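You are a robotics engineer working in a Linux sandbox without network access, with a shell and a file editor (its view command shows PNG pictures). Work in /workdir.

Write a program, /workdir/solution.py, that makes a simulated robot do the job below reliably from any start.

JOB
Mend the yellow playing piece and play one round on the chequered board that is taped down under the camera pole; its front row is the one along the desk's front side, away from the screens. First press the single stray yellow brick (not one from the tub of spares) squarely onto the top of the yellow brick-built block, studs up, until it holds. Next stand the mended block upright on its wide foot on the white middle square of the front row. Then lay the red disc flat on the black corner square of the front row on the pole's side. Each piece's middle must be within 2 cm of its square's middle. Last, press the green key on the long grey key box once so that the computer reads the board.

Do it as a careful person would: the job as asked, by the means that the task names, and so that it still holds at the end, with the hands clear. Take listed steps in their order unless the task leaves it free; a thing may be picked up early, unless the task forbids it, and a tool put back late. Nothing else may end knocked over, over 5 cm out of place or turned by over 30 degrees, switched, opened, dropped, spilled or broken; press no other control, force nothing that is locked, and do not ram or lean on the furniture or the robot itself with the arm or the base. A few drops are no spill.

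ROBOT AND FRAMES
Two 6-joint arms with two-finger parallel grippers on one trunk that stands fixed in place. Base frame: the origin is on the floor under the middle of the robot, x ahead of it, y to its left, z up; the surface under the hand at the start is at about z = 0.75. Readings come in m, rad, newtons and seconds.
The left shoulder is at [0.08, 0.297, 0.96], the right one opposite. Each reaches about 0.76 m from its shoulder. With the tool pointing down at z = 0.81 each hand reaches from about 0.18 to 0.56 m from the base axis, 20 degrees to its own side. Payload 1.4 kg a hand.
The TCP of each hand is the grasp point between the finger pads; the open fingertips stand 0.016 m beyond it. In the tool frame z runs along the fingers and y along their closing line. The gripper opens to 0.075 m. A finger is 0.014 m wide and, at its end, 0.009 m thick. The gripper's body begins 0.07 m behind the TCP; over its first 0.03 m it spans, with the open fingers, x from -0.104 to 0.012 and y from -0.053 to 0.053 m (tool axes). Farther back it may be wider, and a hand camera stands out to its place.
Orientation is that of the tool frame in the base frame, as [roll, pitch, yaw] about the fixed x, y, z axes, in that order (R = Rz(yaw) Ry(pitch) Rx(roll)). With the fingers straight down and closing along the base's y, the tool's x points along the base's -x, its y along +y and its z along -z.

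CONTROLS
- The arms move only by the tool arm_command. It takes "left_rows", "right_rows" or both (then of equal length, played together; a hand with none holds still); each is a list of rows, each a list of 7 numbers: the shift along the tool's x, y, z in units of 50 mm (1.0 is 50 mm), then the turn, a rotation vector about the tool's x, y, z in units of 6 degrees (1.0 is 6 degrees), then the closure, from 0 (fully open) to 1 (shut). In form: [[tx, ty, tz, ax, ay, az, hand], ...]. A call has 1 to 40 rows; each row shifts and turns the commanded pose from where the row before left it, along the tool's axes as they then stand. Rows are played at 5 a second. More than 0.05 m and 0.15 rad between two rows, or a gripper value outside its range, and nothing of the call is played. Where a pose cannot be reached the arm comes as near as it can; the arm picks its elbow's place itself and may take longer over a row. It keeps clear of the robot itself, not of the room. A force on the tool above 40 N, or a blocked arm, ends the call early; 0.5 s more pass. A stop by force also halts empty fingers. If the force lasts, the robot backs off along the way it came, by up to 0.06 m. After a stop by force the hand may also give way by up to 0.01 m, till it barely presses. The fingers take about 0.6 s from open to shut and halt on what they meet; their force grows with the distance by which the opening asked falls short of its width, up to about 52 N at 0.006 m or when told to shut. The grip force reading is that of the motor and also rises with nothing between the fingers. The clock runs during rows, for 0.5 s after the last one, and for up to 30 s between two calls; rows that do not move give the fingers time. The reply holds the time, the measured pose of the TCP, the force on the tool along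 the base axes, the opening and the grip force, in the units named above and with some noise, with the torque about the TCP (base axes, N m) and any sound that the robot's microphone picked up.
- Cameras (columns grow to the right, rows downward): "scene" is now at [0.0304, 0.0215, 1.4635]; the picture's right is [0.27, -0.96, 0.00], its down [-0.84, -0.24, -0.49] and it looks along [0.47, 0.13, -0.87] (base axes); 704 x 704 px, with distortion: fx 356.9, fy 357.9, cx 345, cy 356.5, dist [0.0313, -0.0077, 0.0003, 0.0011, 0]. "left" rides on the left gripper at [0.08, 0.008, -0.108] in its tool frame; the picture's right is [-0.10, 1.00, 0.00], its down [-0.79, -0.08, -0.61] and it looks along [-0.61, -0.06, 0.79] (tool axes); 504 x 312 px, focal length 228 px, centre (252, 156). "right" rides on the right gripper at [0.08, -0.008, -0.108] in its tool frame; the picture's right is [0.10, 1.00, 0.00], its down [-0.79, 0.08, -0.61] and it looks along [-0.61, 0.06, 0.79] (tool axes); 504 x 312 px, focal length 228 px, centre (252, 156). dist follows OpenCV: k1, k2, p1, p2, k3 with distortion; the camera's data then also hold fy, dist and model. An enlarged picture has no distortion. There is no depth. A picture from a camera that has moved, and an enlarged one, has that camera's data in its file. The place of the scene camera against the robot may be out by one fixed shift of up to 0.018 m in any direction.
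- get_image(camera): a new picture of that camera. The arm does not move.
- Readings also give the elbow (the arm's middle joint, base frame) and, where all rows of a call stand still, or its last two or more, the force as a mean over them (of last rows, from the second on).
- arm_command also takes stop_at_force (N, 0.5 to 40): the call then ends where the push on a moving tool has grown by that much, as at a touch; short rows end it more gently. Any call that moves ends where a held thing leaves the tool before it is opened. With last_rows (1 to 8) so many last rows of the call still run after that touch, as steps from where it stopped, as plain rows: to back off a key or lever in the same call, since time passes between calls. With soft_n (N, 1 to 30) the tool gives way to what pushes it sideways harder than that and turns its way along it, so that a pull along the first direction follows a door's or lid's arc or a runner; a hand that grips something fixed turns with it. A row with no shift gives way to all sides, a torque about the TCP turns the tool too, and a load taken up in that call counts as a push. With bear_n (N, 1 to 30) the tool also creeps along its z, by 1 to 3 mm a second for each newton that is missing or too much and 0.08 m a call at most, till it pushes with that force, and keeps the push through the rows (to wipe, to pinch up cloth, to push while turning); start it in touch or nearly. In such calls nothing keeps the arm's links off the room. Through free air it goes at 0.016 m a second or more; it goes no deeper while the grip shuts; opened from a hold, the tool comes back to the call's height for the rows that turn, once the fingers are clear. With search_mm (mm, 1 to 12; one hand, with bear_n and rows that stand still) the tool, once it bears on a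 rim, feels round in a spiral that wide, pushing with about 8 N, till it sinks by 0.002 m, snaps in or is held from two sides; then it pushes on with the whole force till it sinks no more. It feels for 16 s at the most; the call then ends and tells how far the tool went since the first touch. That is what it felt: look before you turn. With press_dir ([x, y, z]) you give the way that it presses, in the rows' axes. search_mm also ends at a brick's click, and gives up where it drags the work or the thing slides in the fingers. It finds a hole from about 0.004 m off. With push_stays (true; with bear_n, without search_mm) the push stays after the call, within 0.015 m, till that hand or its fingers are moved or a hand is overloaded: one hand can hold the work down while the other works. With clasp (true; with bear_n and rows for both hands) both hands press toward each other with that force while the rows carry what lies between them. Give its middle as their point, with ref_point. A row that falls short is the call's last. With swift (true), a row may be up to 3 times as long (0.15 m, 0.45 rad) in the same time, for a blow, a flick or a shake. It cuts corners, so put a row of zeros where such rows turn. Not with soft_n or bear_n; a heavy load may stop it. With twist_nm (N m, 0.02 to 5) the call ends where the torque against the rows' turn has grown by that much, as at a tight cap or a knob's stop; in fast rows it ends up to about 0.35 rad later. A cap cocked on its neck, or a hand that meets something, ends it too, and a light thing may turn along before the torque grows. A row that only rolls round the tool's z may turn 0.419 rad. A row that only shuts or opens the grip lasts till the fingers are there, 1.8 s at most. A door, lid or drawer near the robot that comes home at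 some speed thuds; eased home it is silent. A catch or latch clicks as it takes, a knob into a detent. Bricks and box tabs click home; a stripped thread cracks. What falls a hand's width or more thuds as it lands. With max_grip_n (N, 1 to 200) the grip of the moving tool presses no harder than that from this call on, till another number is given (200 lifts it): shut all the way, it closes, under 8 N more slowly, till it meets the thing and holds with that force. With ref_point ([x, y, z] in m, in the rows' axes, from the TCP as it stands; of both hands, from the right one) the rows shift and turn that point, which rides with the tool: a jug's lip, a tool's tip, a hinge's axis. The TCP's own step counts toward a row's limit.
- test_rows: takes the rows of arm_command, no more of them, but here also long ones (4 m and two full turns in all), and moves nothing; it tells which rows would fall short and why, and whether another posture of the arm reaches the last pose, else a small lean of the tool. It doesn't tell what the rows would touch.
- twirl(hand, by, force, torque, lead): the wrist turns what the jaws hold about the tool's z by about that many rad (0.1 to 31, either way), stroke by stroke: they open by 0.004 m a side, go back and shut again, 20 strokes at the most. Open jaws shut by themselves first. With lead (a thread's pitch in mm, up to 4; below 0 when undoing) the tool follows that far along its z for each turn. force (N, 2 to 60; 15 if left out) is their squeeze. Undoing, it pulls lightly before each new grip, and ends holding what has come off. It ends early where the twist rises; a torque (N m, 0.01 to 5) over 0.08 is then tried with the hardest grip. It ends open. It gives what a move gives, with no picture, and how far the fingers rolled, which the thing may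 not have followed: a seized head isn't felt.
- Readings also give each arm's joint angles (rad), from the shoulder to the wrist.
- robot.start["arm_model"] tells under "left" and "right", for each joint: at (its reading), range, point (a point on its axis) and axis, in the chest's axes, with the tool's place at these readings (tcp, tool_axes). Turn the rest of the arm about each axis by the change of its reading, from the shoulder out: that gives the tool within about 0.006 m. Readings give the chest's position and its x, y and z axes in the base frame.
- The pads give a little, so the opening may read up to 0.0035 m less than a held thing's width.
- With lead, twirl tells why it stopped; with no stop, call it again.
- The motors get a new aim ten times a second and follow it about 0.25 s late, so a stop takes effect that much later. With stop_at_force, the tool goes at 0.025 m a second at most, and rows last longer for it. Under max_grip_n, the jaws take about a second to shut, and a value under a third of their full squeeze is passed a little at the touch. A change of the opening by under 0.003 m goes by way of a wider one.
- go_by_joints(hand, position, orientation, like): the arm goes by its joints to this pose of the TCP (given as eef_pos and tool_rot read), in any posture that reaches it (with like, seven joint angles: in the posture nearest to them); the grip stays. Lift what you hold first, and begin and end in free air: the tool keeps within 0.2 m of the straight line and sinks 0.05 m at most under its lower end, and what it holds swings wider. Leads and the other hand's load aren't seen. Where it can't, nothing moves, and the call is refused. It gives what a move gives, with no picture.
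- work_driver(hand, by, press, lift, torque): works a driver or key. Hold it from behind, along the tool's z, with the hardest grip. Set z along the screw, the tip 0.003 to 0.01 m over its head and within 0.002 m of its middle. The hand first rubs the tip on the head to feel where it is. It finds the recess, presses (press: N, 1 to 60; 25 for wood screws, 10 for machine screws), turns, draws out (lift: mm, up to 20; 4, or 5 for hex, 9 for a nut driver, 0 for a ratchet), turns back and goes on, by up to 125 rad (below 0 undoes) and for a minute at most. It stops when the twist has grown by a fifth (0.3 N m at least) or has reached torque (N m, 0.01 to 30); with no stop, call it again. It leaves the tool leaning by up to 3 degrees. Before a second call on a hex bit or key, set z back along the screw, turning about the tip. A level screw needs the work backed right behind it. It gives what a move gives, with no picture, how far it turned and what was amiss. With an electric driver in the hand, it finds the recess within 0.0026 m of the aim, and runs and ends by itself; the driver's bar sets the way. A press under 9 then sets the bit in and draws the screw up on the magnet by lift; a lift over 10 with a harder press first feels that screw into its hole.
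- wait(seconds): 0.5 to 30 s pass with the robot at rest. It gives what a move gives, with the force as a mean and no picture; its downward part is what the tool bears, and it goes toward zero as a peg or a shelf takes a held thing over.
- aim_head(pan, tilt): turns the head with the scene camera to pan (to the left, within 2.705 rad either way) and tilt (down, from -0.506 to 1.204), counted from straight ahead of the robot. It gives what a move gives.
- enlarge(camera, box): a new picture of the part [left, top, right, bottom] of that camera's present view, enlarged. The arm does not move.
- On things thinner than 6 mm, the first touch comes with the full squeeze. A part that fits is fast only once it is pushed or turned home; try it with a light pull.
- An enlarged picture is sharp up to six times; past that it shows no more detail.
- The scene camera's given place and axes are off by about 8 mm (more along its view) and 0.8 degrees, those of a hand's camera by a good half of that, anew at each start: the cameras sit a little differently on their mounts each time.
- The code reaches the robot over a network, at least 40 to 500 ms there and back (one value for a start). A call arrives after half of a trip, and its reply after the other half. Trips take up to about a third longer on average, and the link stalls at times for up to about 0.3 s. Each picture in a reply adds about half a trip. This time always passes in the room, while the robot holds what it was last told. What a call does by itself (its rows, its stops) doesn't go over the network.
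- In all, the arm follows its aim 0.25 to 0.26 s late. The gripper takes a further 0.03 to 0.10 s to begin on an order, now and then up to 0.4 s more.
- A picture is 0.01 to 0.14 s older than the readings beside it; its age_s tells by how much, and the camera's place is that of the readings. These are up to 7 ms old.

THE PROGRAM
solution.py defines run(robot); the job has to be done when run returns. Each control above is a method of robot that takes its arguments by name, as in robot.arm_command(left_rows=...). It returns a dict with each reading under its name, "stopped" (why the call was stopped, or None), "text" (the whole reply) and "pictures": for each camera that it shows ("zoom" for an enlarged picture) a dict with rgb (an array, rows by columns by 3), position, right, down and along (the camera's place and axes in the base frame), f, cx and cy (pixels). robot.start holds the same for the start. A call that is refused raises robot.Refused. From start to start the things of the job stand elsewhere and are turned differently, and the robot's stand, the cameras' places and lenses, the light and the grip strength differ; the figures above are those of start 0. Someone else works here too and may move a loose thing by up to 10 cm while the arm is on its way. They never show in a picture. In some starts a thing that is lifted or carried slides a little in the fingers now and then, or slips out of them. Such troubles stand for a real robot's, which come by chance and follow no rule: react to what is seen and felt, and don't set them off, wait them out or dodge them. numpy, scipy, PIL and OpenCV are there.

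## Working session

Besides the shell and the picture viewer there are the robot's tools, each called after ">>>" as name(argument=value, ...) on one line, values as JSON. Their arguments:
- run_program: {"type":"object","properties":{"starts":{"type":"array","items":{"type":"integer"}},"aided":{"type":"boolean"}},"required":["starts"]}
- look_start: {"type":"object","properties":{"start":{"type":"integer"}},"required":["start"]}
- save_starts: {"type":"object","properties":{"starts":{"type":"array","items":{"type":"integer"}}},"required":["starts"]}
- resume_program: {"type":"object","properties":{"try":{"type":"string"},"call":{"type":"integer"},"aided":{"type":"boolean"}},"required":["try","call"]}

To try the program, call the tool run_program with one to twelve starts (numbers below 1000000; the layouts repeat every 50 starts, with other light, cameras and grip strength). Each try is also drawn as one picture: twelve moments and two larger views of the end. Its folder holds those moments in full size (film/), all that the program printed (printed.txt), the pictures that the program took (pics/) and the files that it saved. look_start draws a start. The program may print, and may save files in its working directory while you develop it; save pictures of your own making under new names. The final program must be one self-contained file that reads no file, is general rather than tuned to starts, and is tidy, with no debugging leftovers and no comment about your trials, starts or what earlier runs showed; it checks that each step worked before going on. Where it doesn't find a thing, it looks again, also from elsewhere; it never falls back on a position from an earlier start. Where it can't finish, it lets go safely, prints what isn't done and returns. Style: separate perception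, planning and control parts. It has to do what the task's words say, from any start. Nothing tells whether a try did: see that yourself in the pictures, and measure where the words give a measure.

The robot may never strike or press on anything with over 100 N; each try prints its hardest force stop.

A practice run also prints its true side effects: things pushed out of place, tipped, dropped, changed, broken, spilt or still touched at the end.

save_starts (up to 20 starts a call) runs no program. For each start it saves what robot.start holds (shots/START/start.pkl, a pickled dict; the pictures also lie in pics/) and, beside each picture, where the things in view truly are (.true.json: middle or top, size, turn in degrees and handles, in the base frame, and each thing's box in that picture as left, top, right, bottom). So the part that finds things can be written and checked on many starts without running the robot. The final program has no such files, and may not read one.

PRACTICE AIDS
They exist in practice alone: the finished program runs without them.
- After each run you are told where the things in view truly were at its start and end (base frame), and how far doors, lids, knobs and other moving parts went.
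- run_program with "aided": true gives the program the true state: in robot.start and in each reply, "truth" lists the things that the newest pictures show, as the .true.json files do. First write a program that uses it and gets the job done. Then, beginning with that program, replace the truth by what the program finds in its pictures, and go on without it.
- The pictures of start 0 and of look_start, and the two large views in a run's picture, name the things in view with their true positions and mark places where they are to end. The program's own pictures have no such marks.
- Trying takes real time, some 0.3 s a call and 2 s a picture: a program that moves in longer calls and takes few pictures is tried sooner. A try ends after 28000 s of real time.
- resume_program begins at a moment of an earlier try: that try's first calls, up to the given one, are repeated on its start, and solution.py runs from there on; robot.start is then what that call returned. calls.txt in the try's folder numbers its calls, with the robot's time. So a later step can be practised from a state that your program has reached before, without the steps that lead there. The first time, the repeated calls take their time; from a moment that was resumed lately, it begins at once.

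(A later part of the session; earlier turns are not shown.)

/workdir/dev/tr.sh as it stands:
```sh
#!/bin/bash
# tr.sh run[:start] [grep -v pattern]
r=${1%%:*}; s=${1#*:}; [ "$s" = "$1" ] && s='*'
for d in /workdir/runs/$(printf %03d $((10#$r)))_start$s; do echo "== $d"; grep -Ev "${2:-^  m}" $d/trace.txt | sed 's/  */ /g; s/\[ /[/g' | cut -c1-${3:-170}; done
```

>>> run_program(starts=[47,97,147,93,49,99,123,117,111,124,132,113])

```text
start 47: the program ran to its end; ended at 388 s after 245 calls; force stops 0; side effects: none; picture: runs/055_start47/film.png
truly, at the start (base frame, m): middle brick middle [0.385, 0.032, 0.776], turned -103.0 degrees; block middle [0.38, 0.034, 0.756], turned -103.0 degrees; front centre square top [0.479, 0.163, 0.753], turned -90.0 degrees; disc middle [0.348, -0.11, 0.753], turned -88.0 degrees; front right square top [0.479, 0.105, 0.753], turned -90.0 degrees; read key middle [0.499, -0.144, 0.782], slid to -0.0 (shut 0.0, open 0.002); top brick middle [0.27, 0.23, 0.755], turned -90.0 degrees; lower brick middle [0.386, 0.032, 0.767], turned -103.0 degrees; hint key middle [0.499, -0.178, 0.781], slid to -0.0 (shut 0.0, open 0.002); camera shutter middle [0.523, 0.141, 1.225], slid to 0.022 (shut 0.0, open 0.022); new key middle [0.499, -0.212, 0.781], slid to -0.0 (shut 0.0, open 0.002); key box middle [0.495, -0.22, 0.765], turned -90.0 degrees; save key middle [0.499, -0.246, 0.781], slid to -0.0 (shut 0.0, open 0.002); level dial middle [0.497, -0.29, 0.788], turned to 0.0 degrees (shut 0.0, open 70.0); camera lead middle [0.659, -0.126, 1.079]
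truly, at the end (base frame, m): middle brick middle [0.476, 0.163, 0.777], turned 76.0 degrees; block middle [0.484, 0.161, 0.758], turned 76.0 degrees; front centre square top [0.479, 0.163, 0.753], turned -90.0 degrees; disc middle [0.478, 0.099, 0.756], turned -88.0 degrees; front right square top [0.479, 0.105, 0.753], turned -90.0 degrees; read key middle [0.499, -0.144, 0.782], slid to -0.0 (shut 0.0, open 0.002); level dial middle [0.497, -0.29, 0.788], turned to 0.0 degrees (shut 0.0, open 70.0); save key middle [0.499, -0.246, 0.781], slid to -0.0 (shut 0.0, open 0.002); white wire middle [0.5, 0.5, 0.754]; new key middle [0.499, -0.212, 0.781], slid to -0.0 (shut 0.0, open 0.002); key box middle [0.495, -0.22, 0.765], turned -90.0 degrees; piece tray middle [0.525, -0.435, 0.761], turned -90.0 degrees; top brick middle [0.476, 0.163, 0.787], turned 76.0 degrees; hint key middle [0.499, -0.178, 0.781], slid to -0.0 (shut 0.0, open 0.002); foot brick middle [0.469, 0.165, 0.758], turned 76.0 degrees; lower brick middle [0.476, 0.163, 0.768], turned 76.0 degrees
truly, parts that move: read key slides from 0 (shut) to 2 (open) mm: -0 at the start, -0 to 1.5 on the way, -0 at the end; hint key slides from 0 (shut) to 2 (open) mm: -0 at the start, -0 to -0 on the way, -0 at the end; camera shutter slides from 0 (shut) to 22 (open) mm: 22 at the start, 22 to 22 on the way, 22 at the end; new key slides from 0 (shut) to 2 (open) mm: -0 at the start, -0 to -0 on the way, -0 at the end; save key slides from 0 (shut) to 2 (open) mm: -0 at the start, -0 to -0 on the way, -0 at the end; level dial turns from 0 (shut) to 70 (open) degrees: 0 at the start, 0 to 0 on the way, 0 at the end; upright monitor power key slides from 0 (shut) to 2 (open) mm: -0 at the start, -0 to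 -0 on the way, -0 at the end
t162 press<press_home snap 
t373 sink<tap click 
All steps are done.

start 97: the program ran to its end; ended at 372 s after 240 calls; force stops 0; side effects: none; picture: runs/055_start97/film.png
truly, at the start (base frame, m): middle brick middle [0.385, 0.032, 0.776], turned -103.0 degrees; block middle [0.38, 0.034, 0.756], turned -103.0 degrees; front centre square top [0.479, 0.163, 0.753], turned -90.0 degrees; disc middle [0.348, -0.11, 0.753], turned -88.0 degrees; front right square top [0.479, 0.105, 0.753], turned -90.0 degrees; read key middle [0.499, -0.144, 0.782], slid to -0.0 (shut 0.0, open 0.002); top brick middle [0.27, 0.23, 0.755], turned -90.0 degrees; lower brick middle [0.386, 0.032, 0.767], turned -103.0 degrees; foot brick middle [0.395, 0.03, 0.758], turned -103.0 degrees; hint key middle [0.499, -0.178, 0.781], slid to -0.0 (shut 0.0, open 0.002); new key middle [0.499, -0.212, 0.781], slid to -0.0 (shut 0.0, open 0.002); key box middle [0.495, -0.22, 0.765], turned -90.0 degrees; level dial middle [0.497, -0.29, 0.788], turned to 0.0 degrees (shut 0.0, open 70.0); camera shutter middle [0.523, 0.141, 1.225], slid to 0.022 (shut 0.0, open 0.022); camera lead middle [0.659, -0.126, 1.079]; white wire middle [0.5, 0.501, 0.754]
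truly, at the end (base frame, m): middle brick middle [0.476, 0.164, 0.777], turned 75.0 degrees; block middle [0.484, 0.162, 0.758], turned 75.0 degrees; front centre square top [0.479, 0.163, 0.753], turned -90.0 degrees; disc middle [0.478, 0.1, 0.756], turned -89.0 degrees; front right square top [0.479, 0.105, 0.753], turned -90.0 degrees; read key middle [0.499, -0.144, 0.782], slid to -0.0 (shut 0.0, open 0.002); level dial middle [0.497, -0.29, 0.788], turned to 0.0 degrees (shut 0.0, open 70.0); save key middle [0.499, -0.246, 0.781], slid to -0.0 (shut 0.0, open 0.002); white wire middle [0.5, 0.501, 0.754]; new key middle [0.499, -0.212, 0.781], slid to -0.0 (shut 0.0, open 0.002); piece tray middle [0.525, -0.435, 0.761], turned -90.0 degrees; key box middle [0.495, -0.22, 0.765], turned -90.0 degrees; top brick middle [0.476, 0.164, 0.787], turned 75.0 degrees; hint key middle [0.499, -0.178, 0.781], slid to -0.0 (shut 0.0, open 0.002); foot brick middle [0.468, 0.166, 0.758], turned 75.0 degrees; lower brick middle [0.476, 0.164, 0.768], turned 75.0 degrees
truly, parts that move: read key slides from 0 (shut) to 2 (open) mm: -0 at the start, -0 to 1.5 on the way, -0 at the end; hint key slides from 0 (shut) to 2 (open) mm: -0 at the start, -0 to -0 on the way, -0 at the end; new key slides from 0 (shut) to 2 (open) mm: -0 at the start, -0 to -0 on the way, -0 at the end; level dial turns from 0 (shut) to 70 (open) degrees: 0 at the start, 0 to 0 on the way, 0 at the end; camera shutter slides from 0 (shut) to 22 (open) mm: 22 at the start, 22 to 22 on the way, 22 at the end; save key slides from 0 (shut) to 2 (open) mm: -0 at the start, -0 to -0 on the way, -0 at the end; upright monitor power key slides from 0 (shut) to 2 (open) mm: -0 at the start, -0 to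 -0 on the way, -0 at the end
t155 press<press_home snap 
t357 sink<tap click 
All steps are done.

start 147: the program ran to its end; ended at 409 s after 256 calls; force stops 0; side effects: none; picture: runs/055_start147/film.png
truly, at the start (base frame, m): middle brick middle [0.385, 0.032, 0.776], turned -103.0 degrees; block middle [0.38, 0.034, 0.756], turned -103.0 degrees; front centre square top [0.479, 0.163, 0.753], turned -90.0 degrees; disc middle [0.348, -0.11, 0.753], turned -88.0 degrees; front right square top [0.479, 0.105, 0.753], turned -90.0 degrees; read key middle [0.499, -0.144, 0.782], slid to -0.0 (shut 0.0, open 0.002); top brick middle [0.27, 0.23, 0.755], turned -90.0 degrees; lower brick middle [0.386, 0.032, 0.767], turned -103.0 degrees; foot brick middle [0.395, 0.03, 0.758], turned -103.0 degrees; hint key middle [0.499, -0.178, 0.781], slid to -0.0 (shut 0.0, open 0.002); new key middle [0.499, -0.212, 0.781], slid to -0.0 (shut 0.0, open 0.002); key box middle [0.495, -0.22, 0.765], turned -90.0 degrees; save key middle [0.499, -0.246, 0.781], slid to -0.0 (shut 0.0, open 0.002); level dial middle [0.497, -0.29, 0.788], turned to 0.0 degrees (shut 0.0, open 70.0); camera shutter middle [0.523, 0.141, 1.225], slid to 0.022 (shut 0.0, open 0.022); camera lead middle [0.659, -0.126, 1.079]
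truly, at the end (base frame, m): middle brick middle [0.476, 0.165, 0.777], turned 75.0 degrees; block middle [0.483, 0.163, 0.758], turned 75.0 degrees; front centre square top [0.479, 0.163, 0.753], turned -90.0 degrees; disc middle [0.478, 0.101, 0.756], turned -89.0 degrees; front right square top [0.479, 0.105, 0.753], turned -90.0 degrees; read key middle [0.499, -0.144, 0.782], slid to -0.0 (shut 0.0, open 0.002); level dial middle [0.497, -0.29, 0.788], turned to 0.0 degrees (shut 0.0, open 70.0); save key middle [0.499, -0.246, 0.781], slid to -0.0 (shut 0.0, open 0.002); white wire middle [0.5, 0.501, 0.754]; new key middle [0.499, -0.212, 0.781], slid to -0.0 (shut 0.0, open 0.002); piece tray middle [0.525, -0.435, 0.761], turned -90.0 degrees; key box middle [0.495, -0.22, 0.765], turned -90.0 degrees; top brick middle [0.476, 0.165, 0.787], turned 75.0 degrees; hint key middle [0.499, -0.178, 0.781], slid to -0.0 (shut 0.0, open 0.002); foot brick middle [0.468, 0.167, 0.758], turned 75.0 degrees; lower brick middle [0.476, 0.165, 0.768], turned 75.0 degrees
truly, parts that move: read key slides from 0 (shut) to 2 (open) mm: -0 at the start, -0 to 1.5 on the way, -0 at the end; hint key slides from 0 (shut) to 2 (open) mm: -0 at the start, -0 to -0 on the way, -0 at the end; new key slides from 0 (shut) to 2 (open) mm: -0 at the start, -0 to -0 on the way, -0 at the end; save key slides from 0 (shut) to 2 (open) mm: -0 at the start, -0 to -0 on the way, -0 at the end; level dial turns from 0 (shut) to 70 (open) degrees: 0 at the start, 0 to 0 on the way, 0 at the end; camera shutter slides from 0 (shut) to 22 (open) mm: 22 at the start, 22 to 22 on the way, 22 at the end; upright monitor power key slides from 0 (shut) to 2 (open) mm: -0 at the start, -0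 to -0 on the way, -0 at the end
t174 press<press_home snap 
t393 sink<tap click 
All steps are done.

start 93: the program ran to its end; ended at 385 s after 250 calls; force stops 0; side effects: none; picture: runs/055_start93/film.png
truly, at the start (base frame, m): middle brick middle [0.426, 0.008, 0.774], turned -167.0 degrees; block middle [0.425, 0.016, 0.755], turned -167.0 degrees; front centre square top [0.529, 0.063, 0.753], turned -90.0 degrees; disc middle [0.314, -0.051, 0.753], turned -50.0 degrees; front right square top [0.529, 0.005, 0.753], turned -90.0 degrees; read key middle [0.549, -0.244, 0.782], slid to -0.0 (shut 0.0, open 0.002); top brick middle [0.32, 0.13, 0.755], turned -90.0 degrees; lower brick middle [0.426, 0.008, 0.764], turned -167.0 degrees; foot brick middle [0.428, 0.0, 0.755], turned -167.0 degrees; hint key middle [0.549, -0.278, 0.781], slid to -0.0 (shut 0.0, open 0.002); new key middle [0.549, -0.312, 0.781], slid to -0.0 (shut 0.0, open 0.002); key box middle [0.545, -0.32, 0.765], turned -90.0 degrees; white wire middle [0.55, 0.4, 0.754]; save key middle [0.549, -0.346, 0.781], slid to -0.0 (shut 0.0, open 0.002); camera shutter middle [0.573, 0.041, 1.225], slid to 0.022 (shut 0.0, open 0.022); level dial middle [0.547, -0.39, 0.788], turned to 0.0 degrees (shut 0.0, open 70.0)
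truly, at the end (base frame, m): middle brick middle [0.529, 0.066, 0.777], turned -120.0 degrees; block middle [0.522, 0.07, 0.758], turned -120.0 degrees; front centre square top [0.529, 0.063, 0.753], turned -90.0 degrees; disc middle [0.528, 0.0, 0.756], turned -51.0 degrees; front right square top [0.529, 0.005, 0.753], turned -90.0 degrees; read key middle [0.549, -0.244, 0.782], slid to -0.0 (shut 0.0, open 0.002); level dial middle [0.547, -0.39, 0.788], turned to 0.0 degrees (shut 0.0, open 70.0); save key middle [0.549, -0.346, 0.781], slid to -0.0 (shut 0.0, open 0.002); new key middle [0.549, -0.312, 0.781], slid to -0.0 (shut 0.0, open 0.002); key box middle [0.545, -0.32, 0.765], turned -90.0 degrees; hint key middle [0.549, -0.278, 0.781], slid to -0.0 (shut 0.0, open 0.002); white wire middle [0.55, 0.4, 0.754]; red wire middle [0.589, 0.418, 0.754]; piece tray middle [0.575, -0.535, 0.761], turned -90.0 degrees; computer mouse middle [0.52, 0.635, 0.769], turned -82.0 degrees
truly, parts that move: read key slides from 0 (shut) to 2 (open) mm: -0 at the start, -0 to 1.5 on the way, -0 at the end; hint key slides from 0 (shut) to 2 (open) mm: -0 at the start, -0 to -0 on the way, -0 at the end; new key slides from 0 (shut) to 2 (open) mm: -0 at the start, -0 to -0 on the way, -0 at the end; save key slides from 0 (shut) to 2 (open) mm: -0 at the start, -0 to -0 on the way, -0 at the end; camera shutter slides from 0 (shut) to 22 (open) mm: 22 at the start, 22 to 22 on the way, 22 at the end; level dial turns from 0 (shut) to 70 (open) degrees: 0 at the start, 0 to 0 on the way, 0 at the end; wide monitor power key slides from 0 (shut) to 2 (open) mm: -0 at the start, -0 to -0 on the way, -0 at the end; upright monitor power key slides from 0 (shut) to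 2 (open) mm: -0 at the start, -0 to -0 on the way, -0 at the end
t172 press<press_home snap 
t370 sink<tap click 
All steps are done.

start 49: the program ran to its end; ended at 304 s after 194 calls; force stops 0; side effects: none; picture: runs/055_start49/film.png
truly, at the start (base frame, m): middle brick middle [0.307, 0.034, 0.774], turned 153.0 degrees; block middle [0.311, 0.041, 0.755], turned 153.0 degrees; front centre square top [0.629, 0.113, 0.753], turned -90.0 degrees; disc middle [0.352, -0.169, 0.753], turned 18.0 degrees; front right square top [0.629, 0.055, 0.753], turned -90.0 degrees; read key middle [0.649, -0.194, 0.782], slid to -0.0 (shut 0.0, open 0.002); lower brick middle [0.307, 0.034, 0.764], turned 153.0 degrees; foot brick middle [0.303, 0.027, 0.755], turned 153.0 degrees; top brick middle [0.42, 0.18, 0.755], turned -90.0 degrees; hint key middle [0.649, -0.228, 0.781], slid to -0.0 (shut 0.0, open 0.002); new key middle [0.649, -0.262, 0.781], slid to -0.0 (shut 0.0, open 0.002); key box middle [0.645, -0.27, 0.765], turned -90.0 degrees; save key middle [0.649, -0.296, 0.781], slid to -0.0 (shut 0.0, open 0.002); level dial middle [0.647, -0.34, 0.788], turned to 0.0 degrees (shut 0.0, open 70.0)
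truly, at the end (base frame, m): middle brick middle [0.628, 0.114, 0.777], turned -104.0 degrees; block middle [0.621, 0.116, 0.758], turned -104.0 degrees; front centre square top [0.629, 0.113, 0.753], turned -90.0 degrees; disc middle [0.632, 0.047, 0.756], turned 83.0 degrees; front right square top [0.629, 0.055, 0.753], turned -90.0 degrees; read key middle [0.649, -0.194, 0.782], slid to -0.0 (shut 0.0, open 0.002); level dial middle [0.647, -0.34, 0.788], turned to 0.0 degrees (shut 0.0, open 70.0); save key middle [0.649, -0.296, 0.781], slid to -0.0 (shut 0.0, open 0.002); new key middle [0.649, -0.262, 0.781], slid to -0.0 (shut 0.0, open 0.002); key box middle [0.645, -0.27, 0.765], turned -90.0 degrees; white wire middle [0.65, 0.45, 0.754]
truly, parts that move: read key slides from 0 (shut) to 2 (open) mm: -0 at the start, -0 to 1.5 on the way, -0 at the end; hint key slides from 0 (shut) to 2 (open) mm: -0 at the start, -0 to -0 on the way, -0 at the end; new key slides from 0 (shut) to 2 (open) mm: -0 at the start, -0 to -0 on the way, -0 at the end; save key slides from 0 (shut) to 2 (open) mm: -0 at the start, -0 to -0 on the way, -0 at the end; level dial turns from 0 (shut) to 70 (open) degrees: 0 at the start, 0 to 0 on the way, 0 at the end; brighter key slides from 0 (shut) to 2 (open) mm: -0 at the start, -0 to -0 on the way, -0 at the end; dimmer key slides from 0 (shut) to 2 (open) mm: -0 at the start, -0 to -0 on the way, -0 at the end; camera shutter slides from 0 (shut) to 22 (open) mm: 22 at the start, 22 to 22 on the way, 22 at the end
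t64 press<press_home snap 
t289 sink<tap click 
All steps are done.

start 99: the program ran to its end; ended at 320 s after 201 calls; force stops 0; side effects: none; picture: runs/055_start99/film.png
truly, at the start (base frame, m): middle brick middle [0.307, 0.034, 0.774], turned 153.0 degrees; block middle [0.311, 0.041, 0.755], turned 153.0 degrees; front centre square top [0.629, 0.113, 0.753], turned -90.0 degrees; disc middle [0.352, -0.169, 0.753], turned 18.0 degrees; front right square top [0.629, 0.055, 0.753], turned -90.0 degrees; read key middle [0.649, -0.194, 0.782], slid to -0.0 (shut 0.0, open 0.002); top brick middle [0.42, 0.18, 0.755], turned -90.0 degrees; lower brick middle [0.307, 0.034, 0.764], turned 153.0 degrees; foot brick middle [0.303, 0.027, 0.755], turned 153.0 degrees; hint key middle [0.649, -0.228, 0.781], slid to -0.0 (shut 0.0, open 0.002); new key middle [0.649, -0.262, 0.781], slid to -0.0 (shut 0.0, open 0.002); key box middle [0.645, -0.27, 0.765], turned -90.0 degrees; save key middle [0.649, -0.296, 0.781], slid to -0.0 (shut 0.0, open 0.002); camera shutter middle [0.673, 0.091, 1.225], slid to 0.022 (shut 0.0, open 0.022); level dial middle [0.647, -0.34, 0.788], turned to 0.0 degrees (shut 0.0, open 70.0)
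truly, at the end (base frame, m): middle brick middle [0.63, 0.115, 0.777], turned -105.0 degrees; block middle [0.622, 0.117, 0.758], turned -105.0 degrees; front centre square top [0.629, 0.113, 0.753], turned -90.0 degrees; disc middle [0.633, 0.048, 0.756], turned 79.0 degrees; front right square top [0.629, 0.055, 0.753], turned -90.0 degrees; read key middle [0.649, -0.194, 0.782], slid to -0.0 (shut 0.0, open 0.002); level dial middle [0.647, -0.34, 0.788], turned to 0.0 degrees (shut 0.0, open 70.0); save key middle [0.649, -0.296, 0.781], slid to -0.0 (shut 0.0, open 0.002); new key middle [0.649, -0.262, 0.781], slid to -0.0 (shut 0.0, open 0.002); key box middle [0.645, -0.27, 0.765], turned -90.0 degrees; white wire middle [0.65, 0.451, 0.754]
truly, parts that move: read key slides from 0 (shut) to 2 (open) mm: -0 at the start, -0 to 1.5 on the way, -0 at the end; hint key slides from 0 (shut) to 2 (open) mm: -0 at the start, -0 to -0 on the way, -0 at the end; new key slides from 0 (shut) to 2 (open) mm: -0 at the start, -0 to -0 on the way, -0 at the end; save key slides from 0 (shut) to 2 (open) mm: -0 at the start, -0 to -0 on the way, -0 at the end; camera shutter slides from 0 (shut) to 22 (open) mm: 22 at the start, 22 to 22 on the way, 22 at the end; level dial turns from 0 (shut) to 70 (open) degrees: 0 at the start, 0 to 0 on the way, 0 at the end; brighter key slides from 0 (shut) to 2 (open) mm: -0 at the start, -0 to -0 on the way, -0 at the end; dimmer key slides from 0 (shut) to 2 (open) mm: -0 at the start, -0 to -0 on the way, -0 at the end
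t77 press<press_home snap 
t304 sink<tap click 
All steps are done.

start 123: the program ran to its end; ended at 334 s after 199 calls; force stops 0; side effects: none; picture: runs/055_start123/film.png
truly, at the start (base frame, m): middle brick middle [0.333, 0.13, 0.774], turned -110.0 degrees; block middle [0.326, 0.133, 0.755], turned -110.0 degrees; front centre square top [0.629, 0.113, 0.753], turned -90.0 degrees; disc middle [0.345, -0.139, 0.753], turned 92.0 degrees; front right square top [0.629, 0.055, 0.753], turned -90.0 degrees; read key middle [0.649, -0.194, 0.782], slid to -0.0 (shut 0.0, open 0.002); lower brick middle [0.333, 0.13, 0.764], turned -110.0 degrees; foot brick middle [0.341, 0.127, 0.755], turned -110.0 degrees; top brick middle [0.42, 0.18, 0.755], turned -90.0 degrees; camera shutter middle [0.673, 0.091, 1.225], slid to 0.022 (shut 0.0, open 0.022)
truly, at the end (base frame, m): middle brick middle [0.63, 0.112, 0.777], turned -15.0 degrees; block middle [0.628, 0.105, 0.758], turned -15.0 degrees; front centre square top [0.629, 0.113, 0.753], turned -90.0 degrees; disc middle [0.637, 0.045, 0.756], turned 163.0 degrees; front right square top [0.629, 0.055, 0.753], turned -90.0 degrees; read key middle [0.649, -0.194, 0.782], slid to -0.0 (shut 0.0, open 0.002); level dial middle [0.647, -0.34, 0.788], turned to 0.0 degrees (shut 0.0, open 70.0); save key middle [0.649, -0.296, 0.781], slid to -0.0 (shut 0.0, open 0.002); new key middle [0.649, -0.262, 0.781], slid to -0.0 (shut 0.0, open 0.002); white wire middle [0.65, 0.45, 0.754]
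truly, parts that move: read key slides from 0 (shut) to 2 (open) mm: -0 at the start, -0 to 1.5 on the way, -0 at the end; camera shutter slides from 0 (shut) to 22 (open) mm: 22 at the start, 22 to 22 on the way, 22 at the end; level dial turns from 0 (shut) to 70 (open) degrees: 0 at the start, 0 to 0 on the way, 0 at the end; save key slides from 0 (shut) to 2 (open) mm: -0 at the start, -0 to -0 on the way, -0 at the end; hint key slides from 0 (shut) to 2 (open) mm: -0 at the start, -0 to -0 on the way, -0 at the end; new key slides from 0 (shut) to 2 (open) mm: -0 at the start, -0 to -0 on the way, -0 at the end; upright monitor power key slides from 0 (shut) to 2 (open) mm: -0 at the start, -0 to -0 on the way, -0 at the end; brighter key slides from 0 (shut) to 2 (open) mm: -0 at the start, -0 to -0 on the way, -0 at the end
t72 press<press_home snap 
t317 sink<tap click 
All steps are done.

start 117: the program ran to its end; ended at 291 s after 195 calls; force stops 0; side effects: none; picture: runs/055_start117/film.png
truly, at the start (base frame, m): middle brick middle [0.236, 0.126, 0.774], turned 166.0 degrees; block middle [0.238, 0.134, 0.755], turned 166.0 degrees; front centre square top [0.529, 0.113, 0.753], turned -90.0 degrees; disc middle [0.354, -0.123, 0.753], turned 170.0 degrees; front right square top [0.529, 0.055, 0.753], turned -90.0 degrees; read key middle [0.549, -0.194, 0.782], slid to -0.0 (shut 0.0, open 0.002); lower brick middle [0.236, 0.126, 0.764], turned 166.0 degrees; top brick middle [0.32, 0.18, 0.755], turned -90.0 degrees; foot brick middle [0.234, 0.118, 0.755], turned 166.0 degrees; hint key middle [0.549, -0.228, 0.781], slid to -0.0 (shut 0.0, open 0.002); new key middle [0.549, -0.262, 0.781], slid to -0.0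 (shut 0.0, open 0.002); key box middle [0.545, -0.27, 0.765], turned -90.0 degrees; save key middle [0.549, -0.296, 0.781], slid to -0.0 (shut 0.0, open 0.002); camera shutter middle [0.573, 0.091, 1.225], slid to 0.022 (shut 0.0, open 0.022); level dial middle [0.547, -0.34, 0.788], turned to 0.0 degrees (shut 0.0, open 70.0); camera lead middle [0.709, -0.176, 1.079]
truly, at the end (base frame, m): middle brick middle [0.53, 0.115, 0.777], turned -105.0 degrees; block middle [0.522, 0.117, 0.758], turned -105.0 degrees; front centre square top [0.529, 0.113, 0.753], turned -90.0 degrees; disc middle [0.531, 0.048, 0.756], turned 166.0 degrees; front right square top [0.529, 0.055, 0.753], turned -90.0 degrees; read key middle [0.549, -0.194, 0.782], slid to -0.0 (shut 0.0, open 0.002); level dial middle [0.547, -0.34, 0.788], turned to 0.0 degrees (shut 0.0, open 70.0); save key middle [0.549, -0.296, 0.781], slid to -0.0 (shut 0.0, open 0.002); new key middle [0.549, -0.262, 0.781], slid to -0.0 (shut 0.0, open 0.002); key box middle [0.545, -0.27, 0.765], turned -90.0 degrees; white wire middle [0.55, 0.45, 0.754]; hint key middle [0.549, -0.228, 0.781], slid to -0.0 (shut 0.0, open 0.002); piece tray middle [0.575, -0.485, 0.761], turned -90.0 degrees; red wire middle [0.589, 0.468, 0.754]; top brick middle [0.53, 0.115, 0.787], turned 75.0 degrees; lower brick middle [0.53, 0.115, 0.768], turned -105.0 degrees
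truly, parts that move: read key slides from 0 (shut) to 2 (open) mm: -0 at the start, -0 to 1.5 on the way, -0 at the end; hint key slides from 0 (shut) to 2 (open) mm: -0 at the start, -0 to -0 on the way, -0 at the end; new key slides from 0 (shut) to 2 (open) mm: -0 at the start, -0 to -0 on the way, -0 at the end; save key slides from 0 (shut) to 2 (open) mm: -0 at the start, -0 to -0 on the way, -0 at the end; camera shutter slides from 0 (shut) to 22 (open) mm: 22 at the start, 22 to 22 on the way, 22 at the end; level dial turns from 0 (shut) to 70 (open) degrees: 0 at the start, 0 to 0 on the way, 0 at the end; upright monitor power key slides from 0 (shut) to 2 (open) mm: -0 at the start, -0 to -0 on the way, -0 at the end
t69 press<press_home snap 
t277 sink<tap click 
All steps are done.

start 111: the program ran to its end; ended at 413 s after 253 calls; force stops 0; side effects: none; picture: runs/055_start111/film.png
truly, at the start (base frame, m): middle brick middle [0.448, 0.105, 0.774], turned -102.0 degrees; block middle [0.44, 0.107, 0.755], turned -102.0 degrees; front centre square top [0.666, -0.012, 0.753], turned -135.0 degrees; disc middle [0.316, 0.076, 0.753], turned 5.0 degrees; front right square top [0.625, -0.053, 0.753], turned -135.0 degrees; read key middle [0.463, -0.242, 0.782], slid to -0.0 (shut 0.0, open 0.002); lower brick middle [0.448, 0.105, 0.764], turned -102.0 degrees; foot brick middle [0.455, 0.104, 0.755], turned -102.0 degrees; top brick middle [0.566, 0.184, 0.755], turned -135.0 degrees; hint key middle [0.439, -0.266, 0.781], slid to -0.0 (shut 0.0, open 0.002); new key middle [0.415, -0.291, 0.781], slid to -0.0 (shut 0.0, open 0.002); save key middle [0.391, -0.315, 0.781], slid to -0.0 (shut 0.0, open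 0.002); key box middle [0.407, -0.293, 0.765], turned -135.0 degrees; level dial middle [0.359, -0.344, 0.788], turned to 0.0 degrees (shut 0.0, open 70.0); camera lead middle [0.589, -0.343, 1.079]; piece tray middle [0.276, -0.467, 0.761], turned -135.0 degrees
truly, at the end (base frame, m): middle brick middle [0.67, -0.011, 0.777], turned -30.0 degrees; block middle [0.666, -0.018, 0.758], turned -30.0 degrees; front centre square top [0.666, -0.012, 0.753], turned -135.0 degrees; disc middle [0.622, -0.056, 0.756], turned -43.0 degrees; front right square top [0.625, -0.053, 0.753], turned -135.0 degrees; read key middle [0.463, -0.242, 0.782], slid to -0.0 (shut 0.0, open 0.002); level dial middle [0.359, -0.344, 0.788], turned to 0.0 degrees (shut 0.0, open 70.0); piece tray middle [0.276, -0.467, 0.761], turned -135.0 degrees; save key middle [0.391, -0.315, 0.781], slid to -0.0 (shut 0.0, open 0.002); new key middle [0.415, -0.291, 0.781], slid to -0.0 (shut 0.0, open 0.002); key box middle [0.407, -0.293, 0.765], turned -135.0 degrees; hint key middle [0.439, -0.266, 0.781], slid to -0.0 (shut 0.0, open 0.002); spare brick middle [0.424, -0.541, 0.759], turned -48.0 degrees; spare brick middle [0.439, -0.526, 0.759], turned -45.0 degrees; spare brick middle [0.455, -0.51, 0.759], turned -40.0 degrees; spare brick middle [0.471, -0.494, 0.759], turned -40.0 degrees
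truly, parts that move: read key slides from 0 (shut) to 2 (open) mm: -0 at the start, -0 to 1.5 on the way, -0 at the end; hint key slides from 0 (shut) to 2 (open) mm: -0 at the start, -0 to -0 on the way, -0 at the end; new key slides from 0 (shut) to 2 (open) mm: -0 at the start, -0 to -0 on the way, -0 at the end; save key slides from 0 (shut) to 2 (open) mm: -0 at the start, -0 to -0 on the way, -0 at the end; level dial turns from 0 (shut) to 70 (open) degrees: 0 at the start, 0 to 0 on the way, 0 at the end; wide monitor power key slides from 0 (shut) to 2 (open) mm: -0 at the start, -0 to -0 on the way, -0 at the end
t106 press<press_home snap 
t398 sink<tap click 
All steps are done.

start 124: the program ran to its end; ended at 304 s after 189 calls; force stops 0; side effects: none; picture: runs/055_start124/film.png
truly, at the start (base frame, m): middle brick middle [0.451, 0.239, 0.774], turned -158.0 degrees; block middle [0.448, 0.247, 0.755], turned -158.0 degrees; front centre square top [0.666, -0.012, 0.753], turned -135.0 degrees; disc middle [0.267, -0.077, 0.753], turned -61.0 degrees; front right square top [0.625, -0.053, 0.753], turned -135.0 degrees; lower brick middle [0.451, 0.239, 0.764], turned -158.0 degrees; foot brick middle [0.454, 0.232, 0.755], turned -158.0 degrees; hint key middle [0.439, -0.266, 0.781], slid to -0.0 (shut 0.0, open 0.002); new key middle [0.415, -0.291, 0.781], slid to -0.0 (shut 0.0, open 0.002); top brick middle [0.566, 0.184, 0.755], turned -135.0 degrees; save key middle [0.391, -0.315, 0.781], slid to -0.0 (shut 0.0, open 0.002); key box middle [0.407, -0.293, 0.765], turned -135.0 degrees; level dial middle [0.359, -0.344, 0.788], turned to 0.0 degrees (shut 0.0, open 70.0); camera lead middle [0.589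, -0.343, 1.079]; piece tray middle [0.276, -0.467, 0.761], turned -135.0 degrees; key box lead middle [0.539, -0.436, 0.754]
truly, at the end (base frame, m): middle brick middle [0.666, -0.004, 0.777], turned 150.0 degrees; block middle [0.67, 0.003, 0.758], turned 150.0 degrees; front centre square top [0.666, -0.012, 0.753], turned -135.0 degrees; disc middle [0.626, -0.053, 0.756], turned -150.0 degrees; front right square top [0.625, -0.053, 0.753], turned -135.0 degrees; read key middle [0.463, -0.242, 0.782], slid to -0.0 (shut 0.0, open 0.002); level dial middle [0.359, -0.344, 0.788], turned to 0.0 degrees (shut 0.0, open 70.0); piece tray middle [0.276, -0.467, 0.761], turned -135.0 degrees; save key middle [0.391, -0.315, 0.781], slid to -0.0 (shut 0.0, open 0.002); new key middle [0.415, -0.291, 0.781], slid to -0.0 (shut 0.0, open 0.002); key box middle [0.407, -0.293, 0.765], turned -135.0 degrees; hint key middle [0.439, -0.266, 0.781], slid to -0.0 (shut 0.0, open 0.002); spare brick middle [0.424, -0.541, 0.759], turned -48.0 degrees; spare brick middle [0.439, -0.526, 0.759], turned -45.0 degrees; spare brick middle [0.455, -0.51, 0.759], turned -40.0 degrees; spare brick middle [0.471, -0.494, 0.759], turned -40.0 degrees
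truly, parts that move: hint key slides from 0 (shut) to 2 (open) mm: -0 at the start, -0 to -0 on the way, -0 at the end; new key slides from 0 (shut) to 2 (open) mm: -0 at the start, -0 to -0 on the way, -0 at the end; save key slides from 0 (shut) to 2 (open) mm: -0 at the start, -0 to -0 on the way, -0 at the end; level dial turns from 0 (shut) to 70 (open) degrees: 0 at the start, 0 to 0 on the way, 0 at the end; read key slides from 0 (shut) to 2 (open) mm: -0 at the start, -0 to 1.5 on the way, -0 at the end; upright monitor power key slides from 0 (shut) to 2 (open) mm: -0 at the start, -0 to -0 on the way, -0 at the end
t69 press<press_home snap 
t289 sink<tap click 
All steps are done.

start 132: the program ran to its end; ended at 280 s after 189 calls; force stops 0; side effects: none; picture: runs/055_start132/film.png
truly, at the start (base frame, m): middle brick middle [0.399, 0.205, 0.774], turned 150.0 degrees; block middle [0.403, 0.212, 0.755], turned 150.0 degrees; front centre square top [0.666, -0.012, 0.753], turned -135.0 degrees; disc middle [0.489, 0.001, 0.753], turned -94.0 degrees; front right square top [0.625, -0.053, 0.753], turned -135.0 degrees; read key middle [0.463, -0.242, 0.782], slid to -0.0 (shut 0.0, open 0.002); lower brick middle [0.399, 0.205, 0.764], turned 150.0 degrees; hint key middle [0.439, -0.266, 0.781], slid to -0.0 (shut 0.0, open 0.002); foot brick middle [0.395, 0.198, 0.755], turned 150.0 degrees; new key middle [0.415, -0.291, 0.781], slid to -0.0 (shut 0.0, open 0.002); key box middle [0.407, -0.293, 0.765], turned -135.0 degrees; save key middle [0.391, -0.315, 0.781], slid to -0.0 (shut 0.0, open 0.002); level dial middle [0.359, -0.344, 0.788], turned to 0.0 degrees (shut 0.0, open 70.0); top brick middle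 [0.566, 0.184, 0.755], turned -135.0 degrees; camera lead middle [0.589, -0.343, 1.079]; piece tray middle [0.276, -0.467, 0.761], turned -135.0 degrees
truly, at the end (base frame, m): middle brick middle [0.668, -0.007, 0.777], turned 120.0 degrees; block middle [0.674, -0.003, 0.758], turned 120.0 degrees; front centre square top [0.666, -0.012, 0.753], turned -135.0 degrees; disc middle [0.623, -0.054, 0.756], turned -109.0 degrees; front right square top [0.625, -0.053, 0.753], turned -135.0 degrees; read key middle [0.463, -0.242, 0.782], slid to -0.0 (shut 0.0, open 0.002); level dial middle [0.359, -0.344, 0.788], turned to 0.0 degrees (shut 0.0, open 70.0); piece tray middle [0.276, -0.467, 0.761], turned -135.0 degrees; save key middle [0.391, -0.315, 0.781], slid to -0.0 (shut 0.0, open 0.002); new key middle [0.415, -0.291, 0.781], slid to -0.0 (shut 0.0, open 0.002); key box middle [0.407, -0.293, 0.765], turned -135.0 degrees; hint key middle [0.439, -0.266, 0.781], slid to -0.0 (shut 0.0, open 0.002); spare brick middle [0.424, -0.541, 0.759], turned -48.0 degrees; spare brick middle [0.439, -0.526, 0.759], turned -45.0 degrees; spare brick middle [0.455, -0.51, 0.759], turned -40.0 degrees; spare brick middle [0.471, -0.494, 0.759], turned -40.0 degrees
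truly, parts that move: read key slides from 0 (shut) to 2 (open) mm: -0 at the start, -0 to 1.5 on the way, -0 at the end; hint key slides from 0 (shut) to 2 (open) mm: -0 at the start, -0 to -0 on the way, -0 at the end; new key slides from 0 (shut) to 2 (open) mm: -0 at the start, -0 to -0 on the way, -0 at the end; save key slides from 0 (shut) to 2 (open) mm: -0 at the start, -0 to -0 on the way, -0 at the end; level dial turns from 0 (shut) to 70 (open) degrees: 0 at the start, 0 to 0 on the way, 0 at the end; computer power key slides from 0 (shut) to 2 (open) mm: -0 at the start, -0 to -0 on the way, -0 at the end; camera shutter slides from 0 (shut) to 22 (open) mm: 22 at the start, 22 to 22 on the way, 22 at the end; wide monitor power key slides from 0 (shut) to 2 (open) mm: -0 at the start, -0 to -0 on the way, -0 at the end
t73 press<press_home snap 
t266 sink<tap click 
All steps are done.

start 113: the program ran to its end; ended at 421 s after 252 calls; force stops 0; side effects: none; picture: runs/055_start113/film.png
truly, at the start (base frame, m): middle brick middle [0.227, 0.104, 0.774], turned -56.0 degrees; block middle [0.22, 0.099, 0.755], turned -56.0 degrees; front centre square top [0.529, 0.063, 0.753], turned -90.0 degrees; disc middle [0.219, -0.104, 0.753], turned 74.0 degrees; front right square top [0.529, 0.005, 0.753], turned -90.0 degrees; read key middle [0.549, -0.244, 0.782], slid to -0.0 (shut 0.0, open 0.002); lower brick middle [0.227, 0.104, 0.764], turned -56.0 degrees; foot brick middle [0.234, 0.109, 0.755], turned -56.0 degrees; top brick middle [0.32, 0.13, 0.755], turned -90.0 degrees; hint key middle [0.549, -0.278, 0.781], slid to -0.0 (shut 0.0, open 0.002); new key middle [0.549, -0.312, 0.781], slid to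 -0.0 (shut 0.0, open 0.002); key box middle [0.545, -0.32, 0.765], turned -90.0 degrees; save key middle [0.549, -0.346, 0.781], slid to -0.0 (shut 0.0, open 0.002); camera shutter middle [0.573, 0.041, 1.225], slid to 0.022 (shut 0.0, open 0.022); level dial middle [0.547, -0.39, 0.788], turned to 0.0 degrees (shut 0.0, open 70.0); camera lead middle [0.709, -0.226, 1.079]
truly, at the end (base frame, m): middle brick middle [0.53, 0.068, 0.777], turned -150.0 degrees; block middle [0.526, 0.075, 0.758], turned -150.0 degrees; front centre square top [0.529, 0.063, 0.753], turned -90.0 degrees; disc middle [0.529, -0.002, 0.756], turned 118.0 degrees; front right square top [0.529, 0.005, 0.753], turned -90.0 degrees; read key middle [0.549, -0.244, 0.782], slid to -0.0 (shut 0.0, open 0.002); level dial middle [0.547, -0.39, 0.788], turned to 0.0 degrees (shut 0.0, open 70.0); save key middle [0.549, -0.346, 0.781], slid to -0.0 (shut 0.0, open 0.002); new key middle [0.549, -0.312, 0.781], slid to -0.0 (shut 0.0, open 0.002); key box middle [0.545, -0.32, 0.765], turned -90.0 degrees; hint key middle [0.549, -0.278, 0.781], slid to -0.0 (shut 0.0, open 0.002); white wire middle [0.55, 0.401, 0.754]; red wire middle [0.589, 0.418, 0.754]; piece tray middle [0.575, -0.535, 0.761], turned -90.0 degrees
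truly, parts that move: read key slides from 0 (shut) to 2 (open) mm: -0 at the start, -0 to 1.5 on the way, -0 at the end; hint key slides from 0 (shut) to 2 (open) mm: -0 at the start, -0 to -0 on the way, -0 at the end; new key slides from 0 (shut) to 2 (open) mm: -0 at the start, -0 to -0 on the way, -0 at the end; save key slides from 0 (shut) to 2 (open) mm: -0 at the start, -0 to -0 on the way, -0 at the end; camera shutter slides from 0 (shut) to 22 (open) mm: 22 at the start, 22 to 22 on the way, 22 at the end; level dial turns from 0 (shut) to 70 (open) degrees: 0 at the start, 0 to 0 on the way, 0 at the end; wide monitor power key slides from 0 (shut) to 2 (open) mm: -0 at the start, -0 to -0 on the way, -0 at the end; upright monitor power key slides from 0 (shut) to 2 (open) mm: -0 at the start, -0 to -0 on the way, -0 at the end
t84 press<press_home snap 
t405 sink<tap click 
All steps are done.
```

View /workdir/runs/055_start97/film.png

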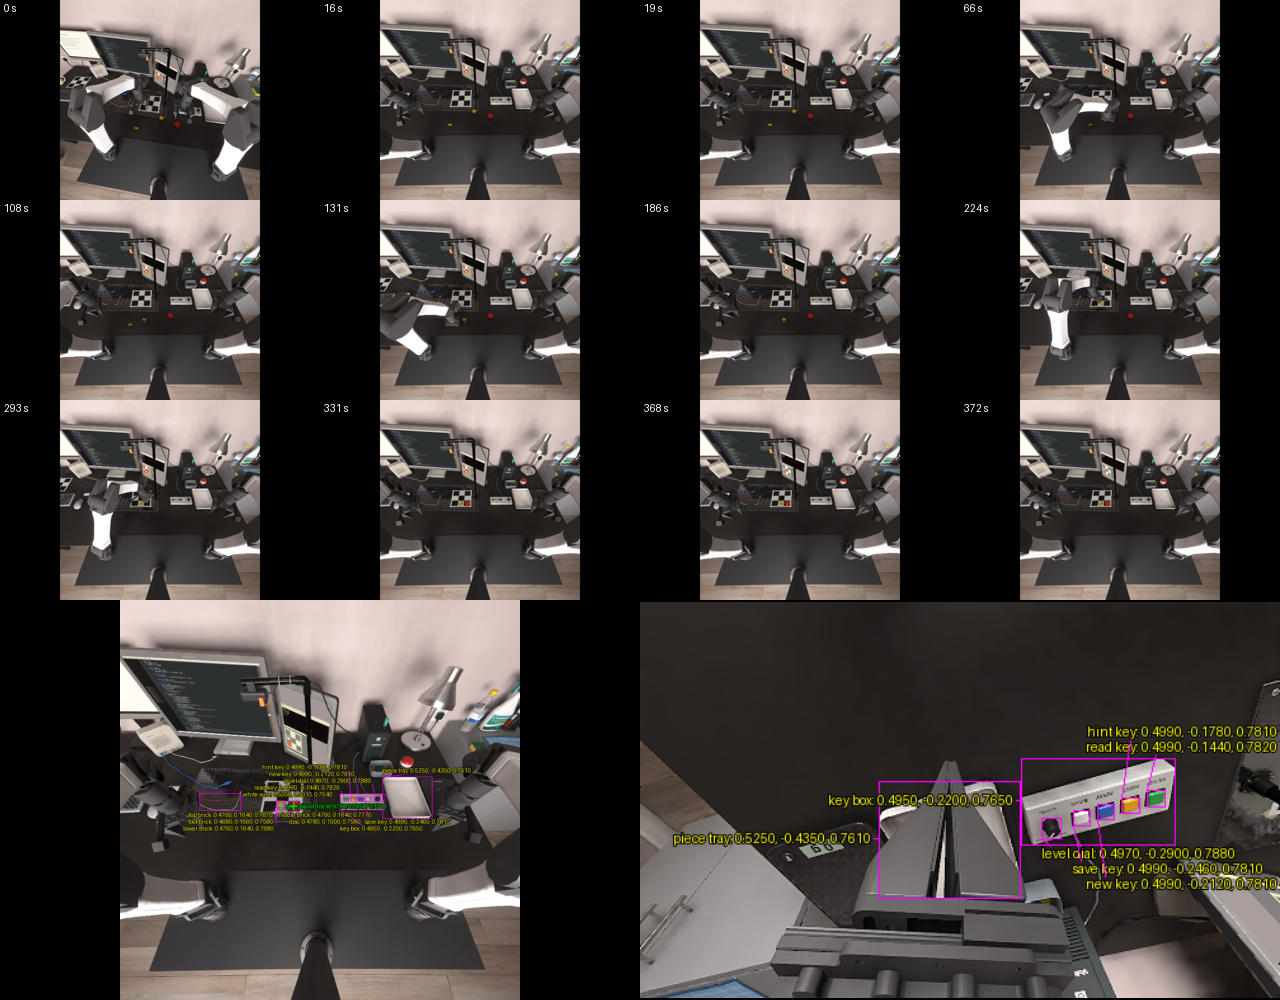

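```bash
cd /workdir; cp -r src old/src_055; for s in 47 97 147; do dev/tr.sh 55:$s '^  m' 150 | grep -E "explain|plan_tr|BLOCK" | sed -n 1,12p | grep -v find_pieces; done; cat dev/t43.py | head -30
```

```text
explain_fits block [388.6 26.8 752.4 -0.4 -7.7 77.9]; brick [268.6 222.4 750. 0. 0. 90.7]; disc [350.5 -114.8 750. -0. 0. 0. ]
plan_transfer block left m1.15 w16 hold [0. 0. -180.] goal [308.2 106.1 750. -0. -0. 77.8]
 p12 sight_piece e134 o0.92 up1.0 BLOCK 0.63 [389.9 39.4 753.6 1. -4.5 75. ]
 p13 track_piece e151 o0.94 up1.0 BLOCK 0.63 [389.7 38.2 752.9 1. -4.4 75.1]
 p14 track_piece e148 o0.93 up1.0 BLOCK 0.64 [390.7 37.4 752.1 0.9 -4.3 75. ]
 p15 gauge_hold edges BLOCK 0.64 [384.7 41.7 785.3 0.4 -3.6 75. ]
 p15 gauge_hold e156 o0.91 up1.0 BLOCK 0.64 [384.7 41.6 785.1 0.4 -3.5 75.2]
 p16 gauge_hold edges BLOCK 0.63 [308.4 113.8 781.7 1.9 3.2 78. ]
 p16 gauge_hold e145 o0.90 up1.0 BLOCK 0.63 [308.4 113.8 781.7 1.9 3.2 78. ]
explain_fits block [394.5 33.7 751.6 0.1 -4.7 77.7]; brick [275.2 229.8 750. -0. 0. 90.6]; disc [355.6 -108. 750. -0. 0. 0. ]
plan_transfer block left m1.14 w16 hold [0. 0. -180.] goal [314.6 113.3 750. 0. -0. 77.7]
 p12 sight_piece e240 o0.93 up1.0 BLOCK 0.73 [390.1 39.7 754.9 1. -4.5 74.3]
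 p13 track_piece e248 o0.94 up1.0 BLOCK 0.74 [390.5 38.2 754.2 1. -4.6 74.3]
 p14 track_piece e187 o0.93 up1.0 BLOCK 0.71 [391.2 37.5 753.3 0.9 -4.5 74.4]
 p15 gauge_hold edges BLOCK 0.71 [382.8 42.5 785. 1.7 -2.4 74.1]
 p16 gauge_hold edges BLOCK 0.72 [310.7 117.6 781.9 1.6 1. 77.2]
explain_fits block [398.5 26.1 752.6 -0.6 -8.1 77.4]; brick [280.2 222.8 750. -0. -0. 90.3]; disc [359. -115.4 750. -0. -0. -0. ]
plan_transfer block left m1.16 w16 hold [0. 0. -180.] goal [319.1 106.2 750. -0. -0. 77.3]
 p12 sight_piece e176 o0.94 up1.0 BLOCK 0.67 [390.1 39.2 753.5 0.9 -4.7 74.6]
 p13 track_piece e181 o0.95 up1.0 BLOCK 0.69 [390.1 38. 752.9 0.9 -4.4 74.6]
 p14 track_piece e176 o0.94 up1.0 BLOCK 0.68 [390.8 37.3 752.8 0.7 -4.2 74.7]
 p15 gauge_hold edges BLOCK 0.69 [387. 41.2 784.7 0.9 -3.9 75.2]
 p15 gauge_hold e211 o0.91 up1.0 BLOCK 0.69 [387. 41.2 784.7 0.9 -3.9 75.2]
 p16 gauge_hold edges BLOCK 0.71 [313.8 115.4 782.9 2. 3.4 77.5]
# touch-down sequences: read force, modelled spring force
exec(open('/workdir/dev/ld.py').read())
import re
out=[]
for run in sys.argv[1:]:
  for d in sorted(glob.glob('/workdir/runs/%03d_start*'%int(run))):
    D=pickle.load(open(d+'/log.pkl','rb')); ch={s:Chain(D['start'],s) for s in('left','right')}
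    M=[l for l in D['log'] if l['kind']=='move' and l['control']=='arm_command']
    lines=[re.match(r'  m(\d+) (\w) (\S+) t(\d+)',x) for x in open(d+'/trace.txt')]; lines=[x for x in lines if x]
    if len(lines)!=len(M): print('skip',d); continue
    P=lambda r,s:frame(Rotation.from_euler('xyz',r[s+'_tool_rot']).as_matrix(),r[s+'_eef_pos'])
    cmd={s:P(D['start'],s) for s in('left','right')}; seq=[]; prev=None
    for l,x in zip(M,lines):
        s='left' if 'left_rows' in l['args'] else 'right'; r=l['r']
        for row in l['args'][s+'_rows']: cmd[s]=cmd[s]@frame(rotation(np.array(row[3:6])*ROW_TURN),np.array(row[:3])*ROW_SHIFT)
        if r['stopped'] or 'out of reach' in r['text']: cmd[s]=P(r,s)
        J=ch[s].forward(np.array(r[s+'_joint angles'])[MOVING_JOINTS])[1]; lag=difference(cmd[s],P(r,s))
        C=J@np.diag(1/JOINT_STIFFNESS)@J.T
        now=dict(lag=lag,C=C,F=r.get(s+'_mean force',r[s+'_wrist_force'])[2],op=r[s+'_opening']*1e3,p=P(r,s)[:3,3]*1e3,W=-np.linalg.solve(C,lag)[2])
        if 'touch_down' in x[3]: seq=(seq or [prev])+[now]
        elif seq:
            seq=seq[:-1]; a=seq[0]; K=1/a['C'][2,2]/1e3
            e=np.array([a['lag'][2]-b['lag'][2] for b in seq])*1e3; F=np.array([b['F']-a['F'] for b in seq]); W=np.array([b['W']-a['W'] for b in seq])
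            out.append((e*K,F,W)); print(d.split('runs/')[1],'op%.0f x%.0f K%.2f n%d'%(a['op'],a['p'][0],K,len(seq)),'eK',(e*K)[-6:],'F',F[-6:],'W',W[-6:]); seq=[]
        prev=now
for i,n in enumerate('eK F W'.split()):
    f=np.concatenate([o[i][1:-5] for o in out]); print(n,f.mean().round(2),f.std().round(2),np.sort(f)[-8:])
f=np.concatenate([(o[0]+o[1])[1:-5]/2 for o in out]); print('avg',f.mean().round(2),f.std().round(2),np.sort(f)[-8:])
```

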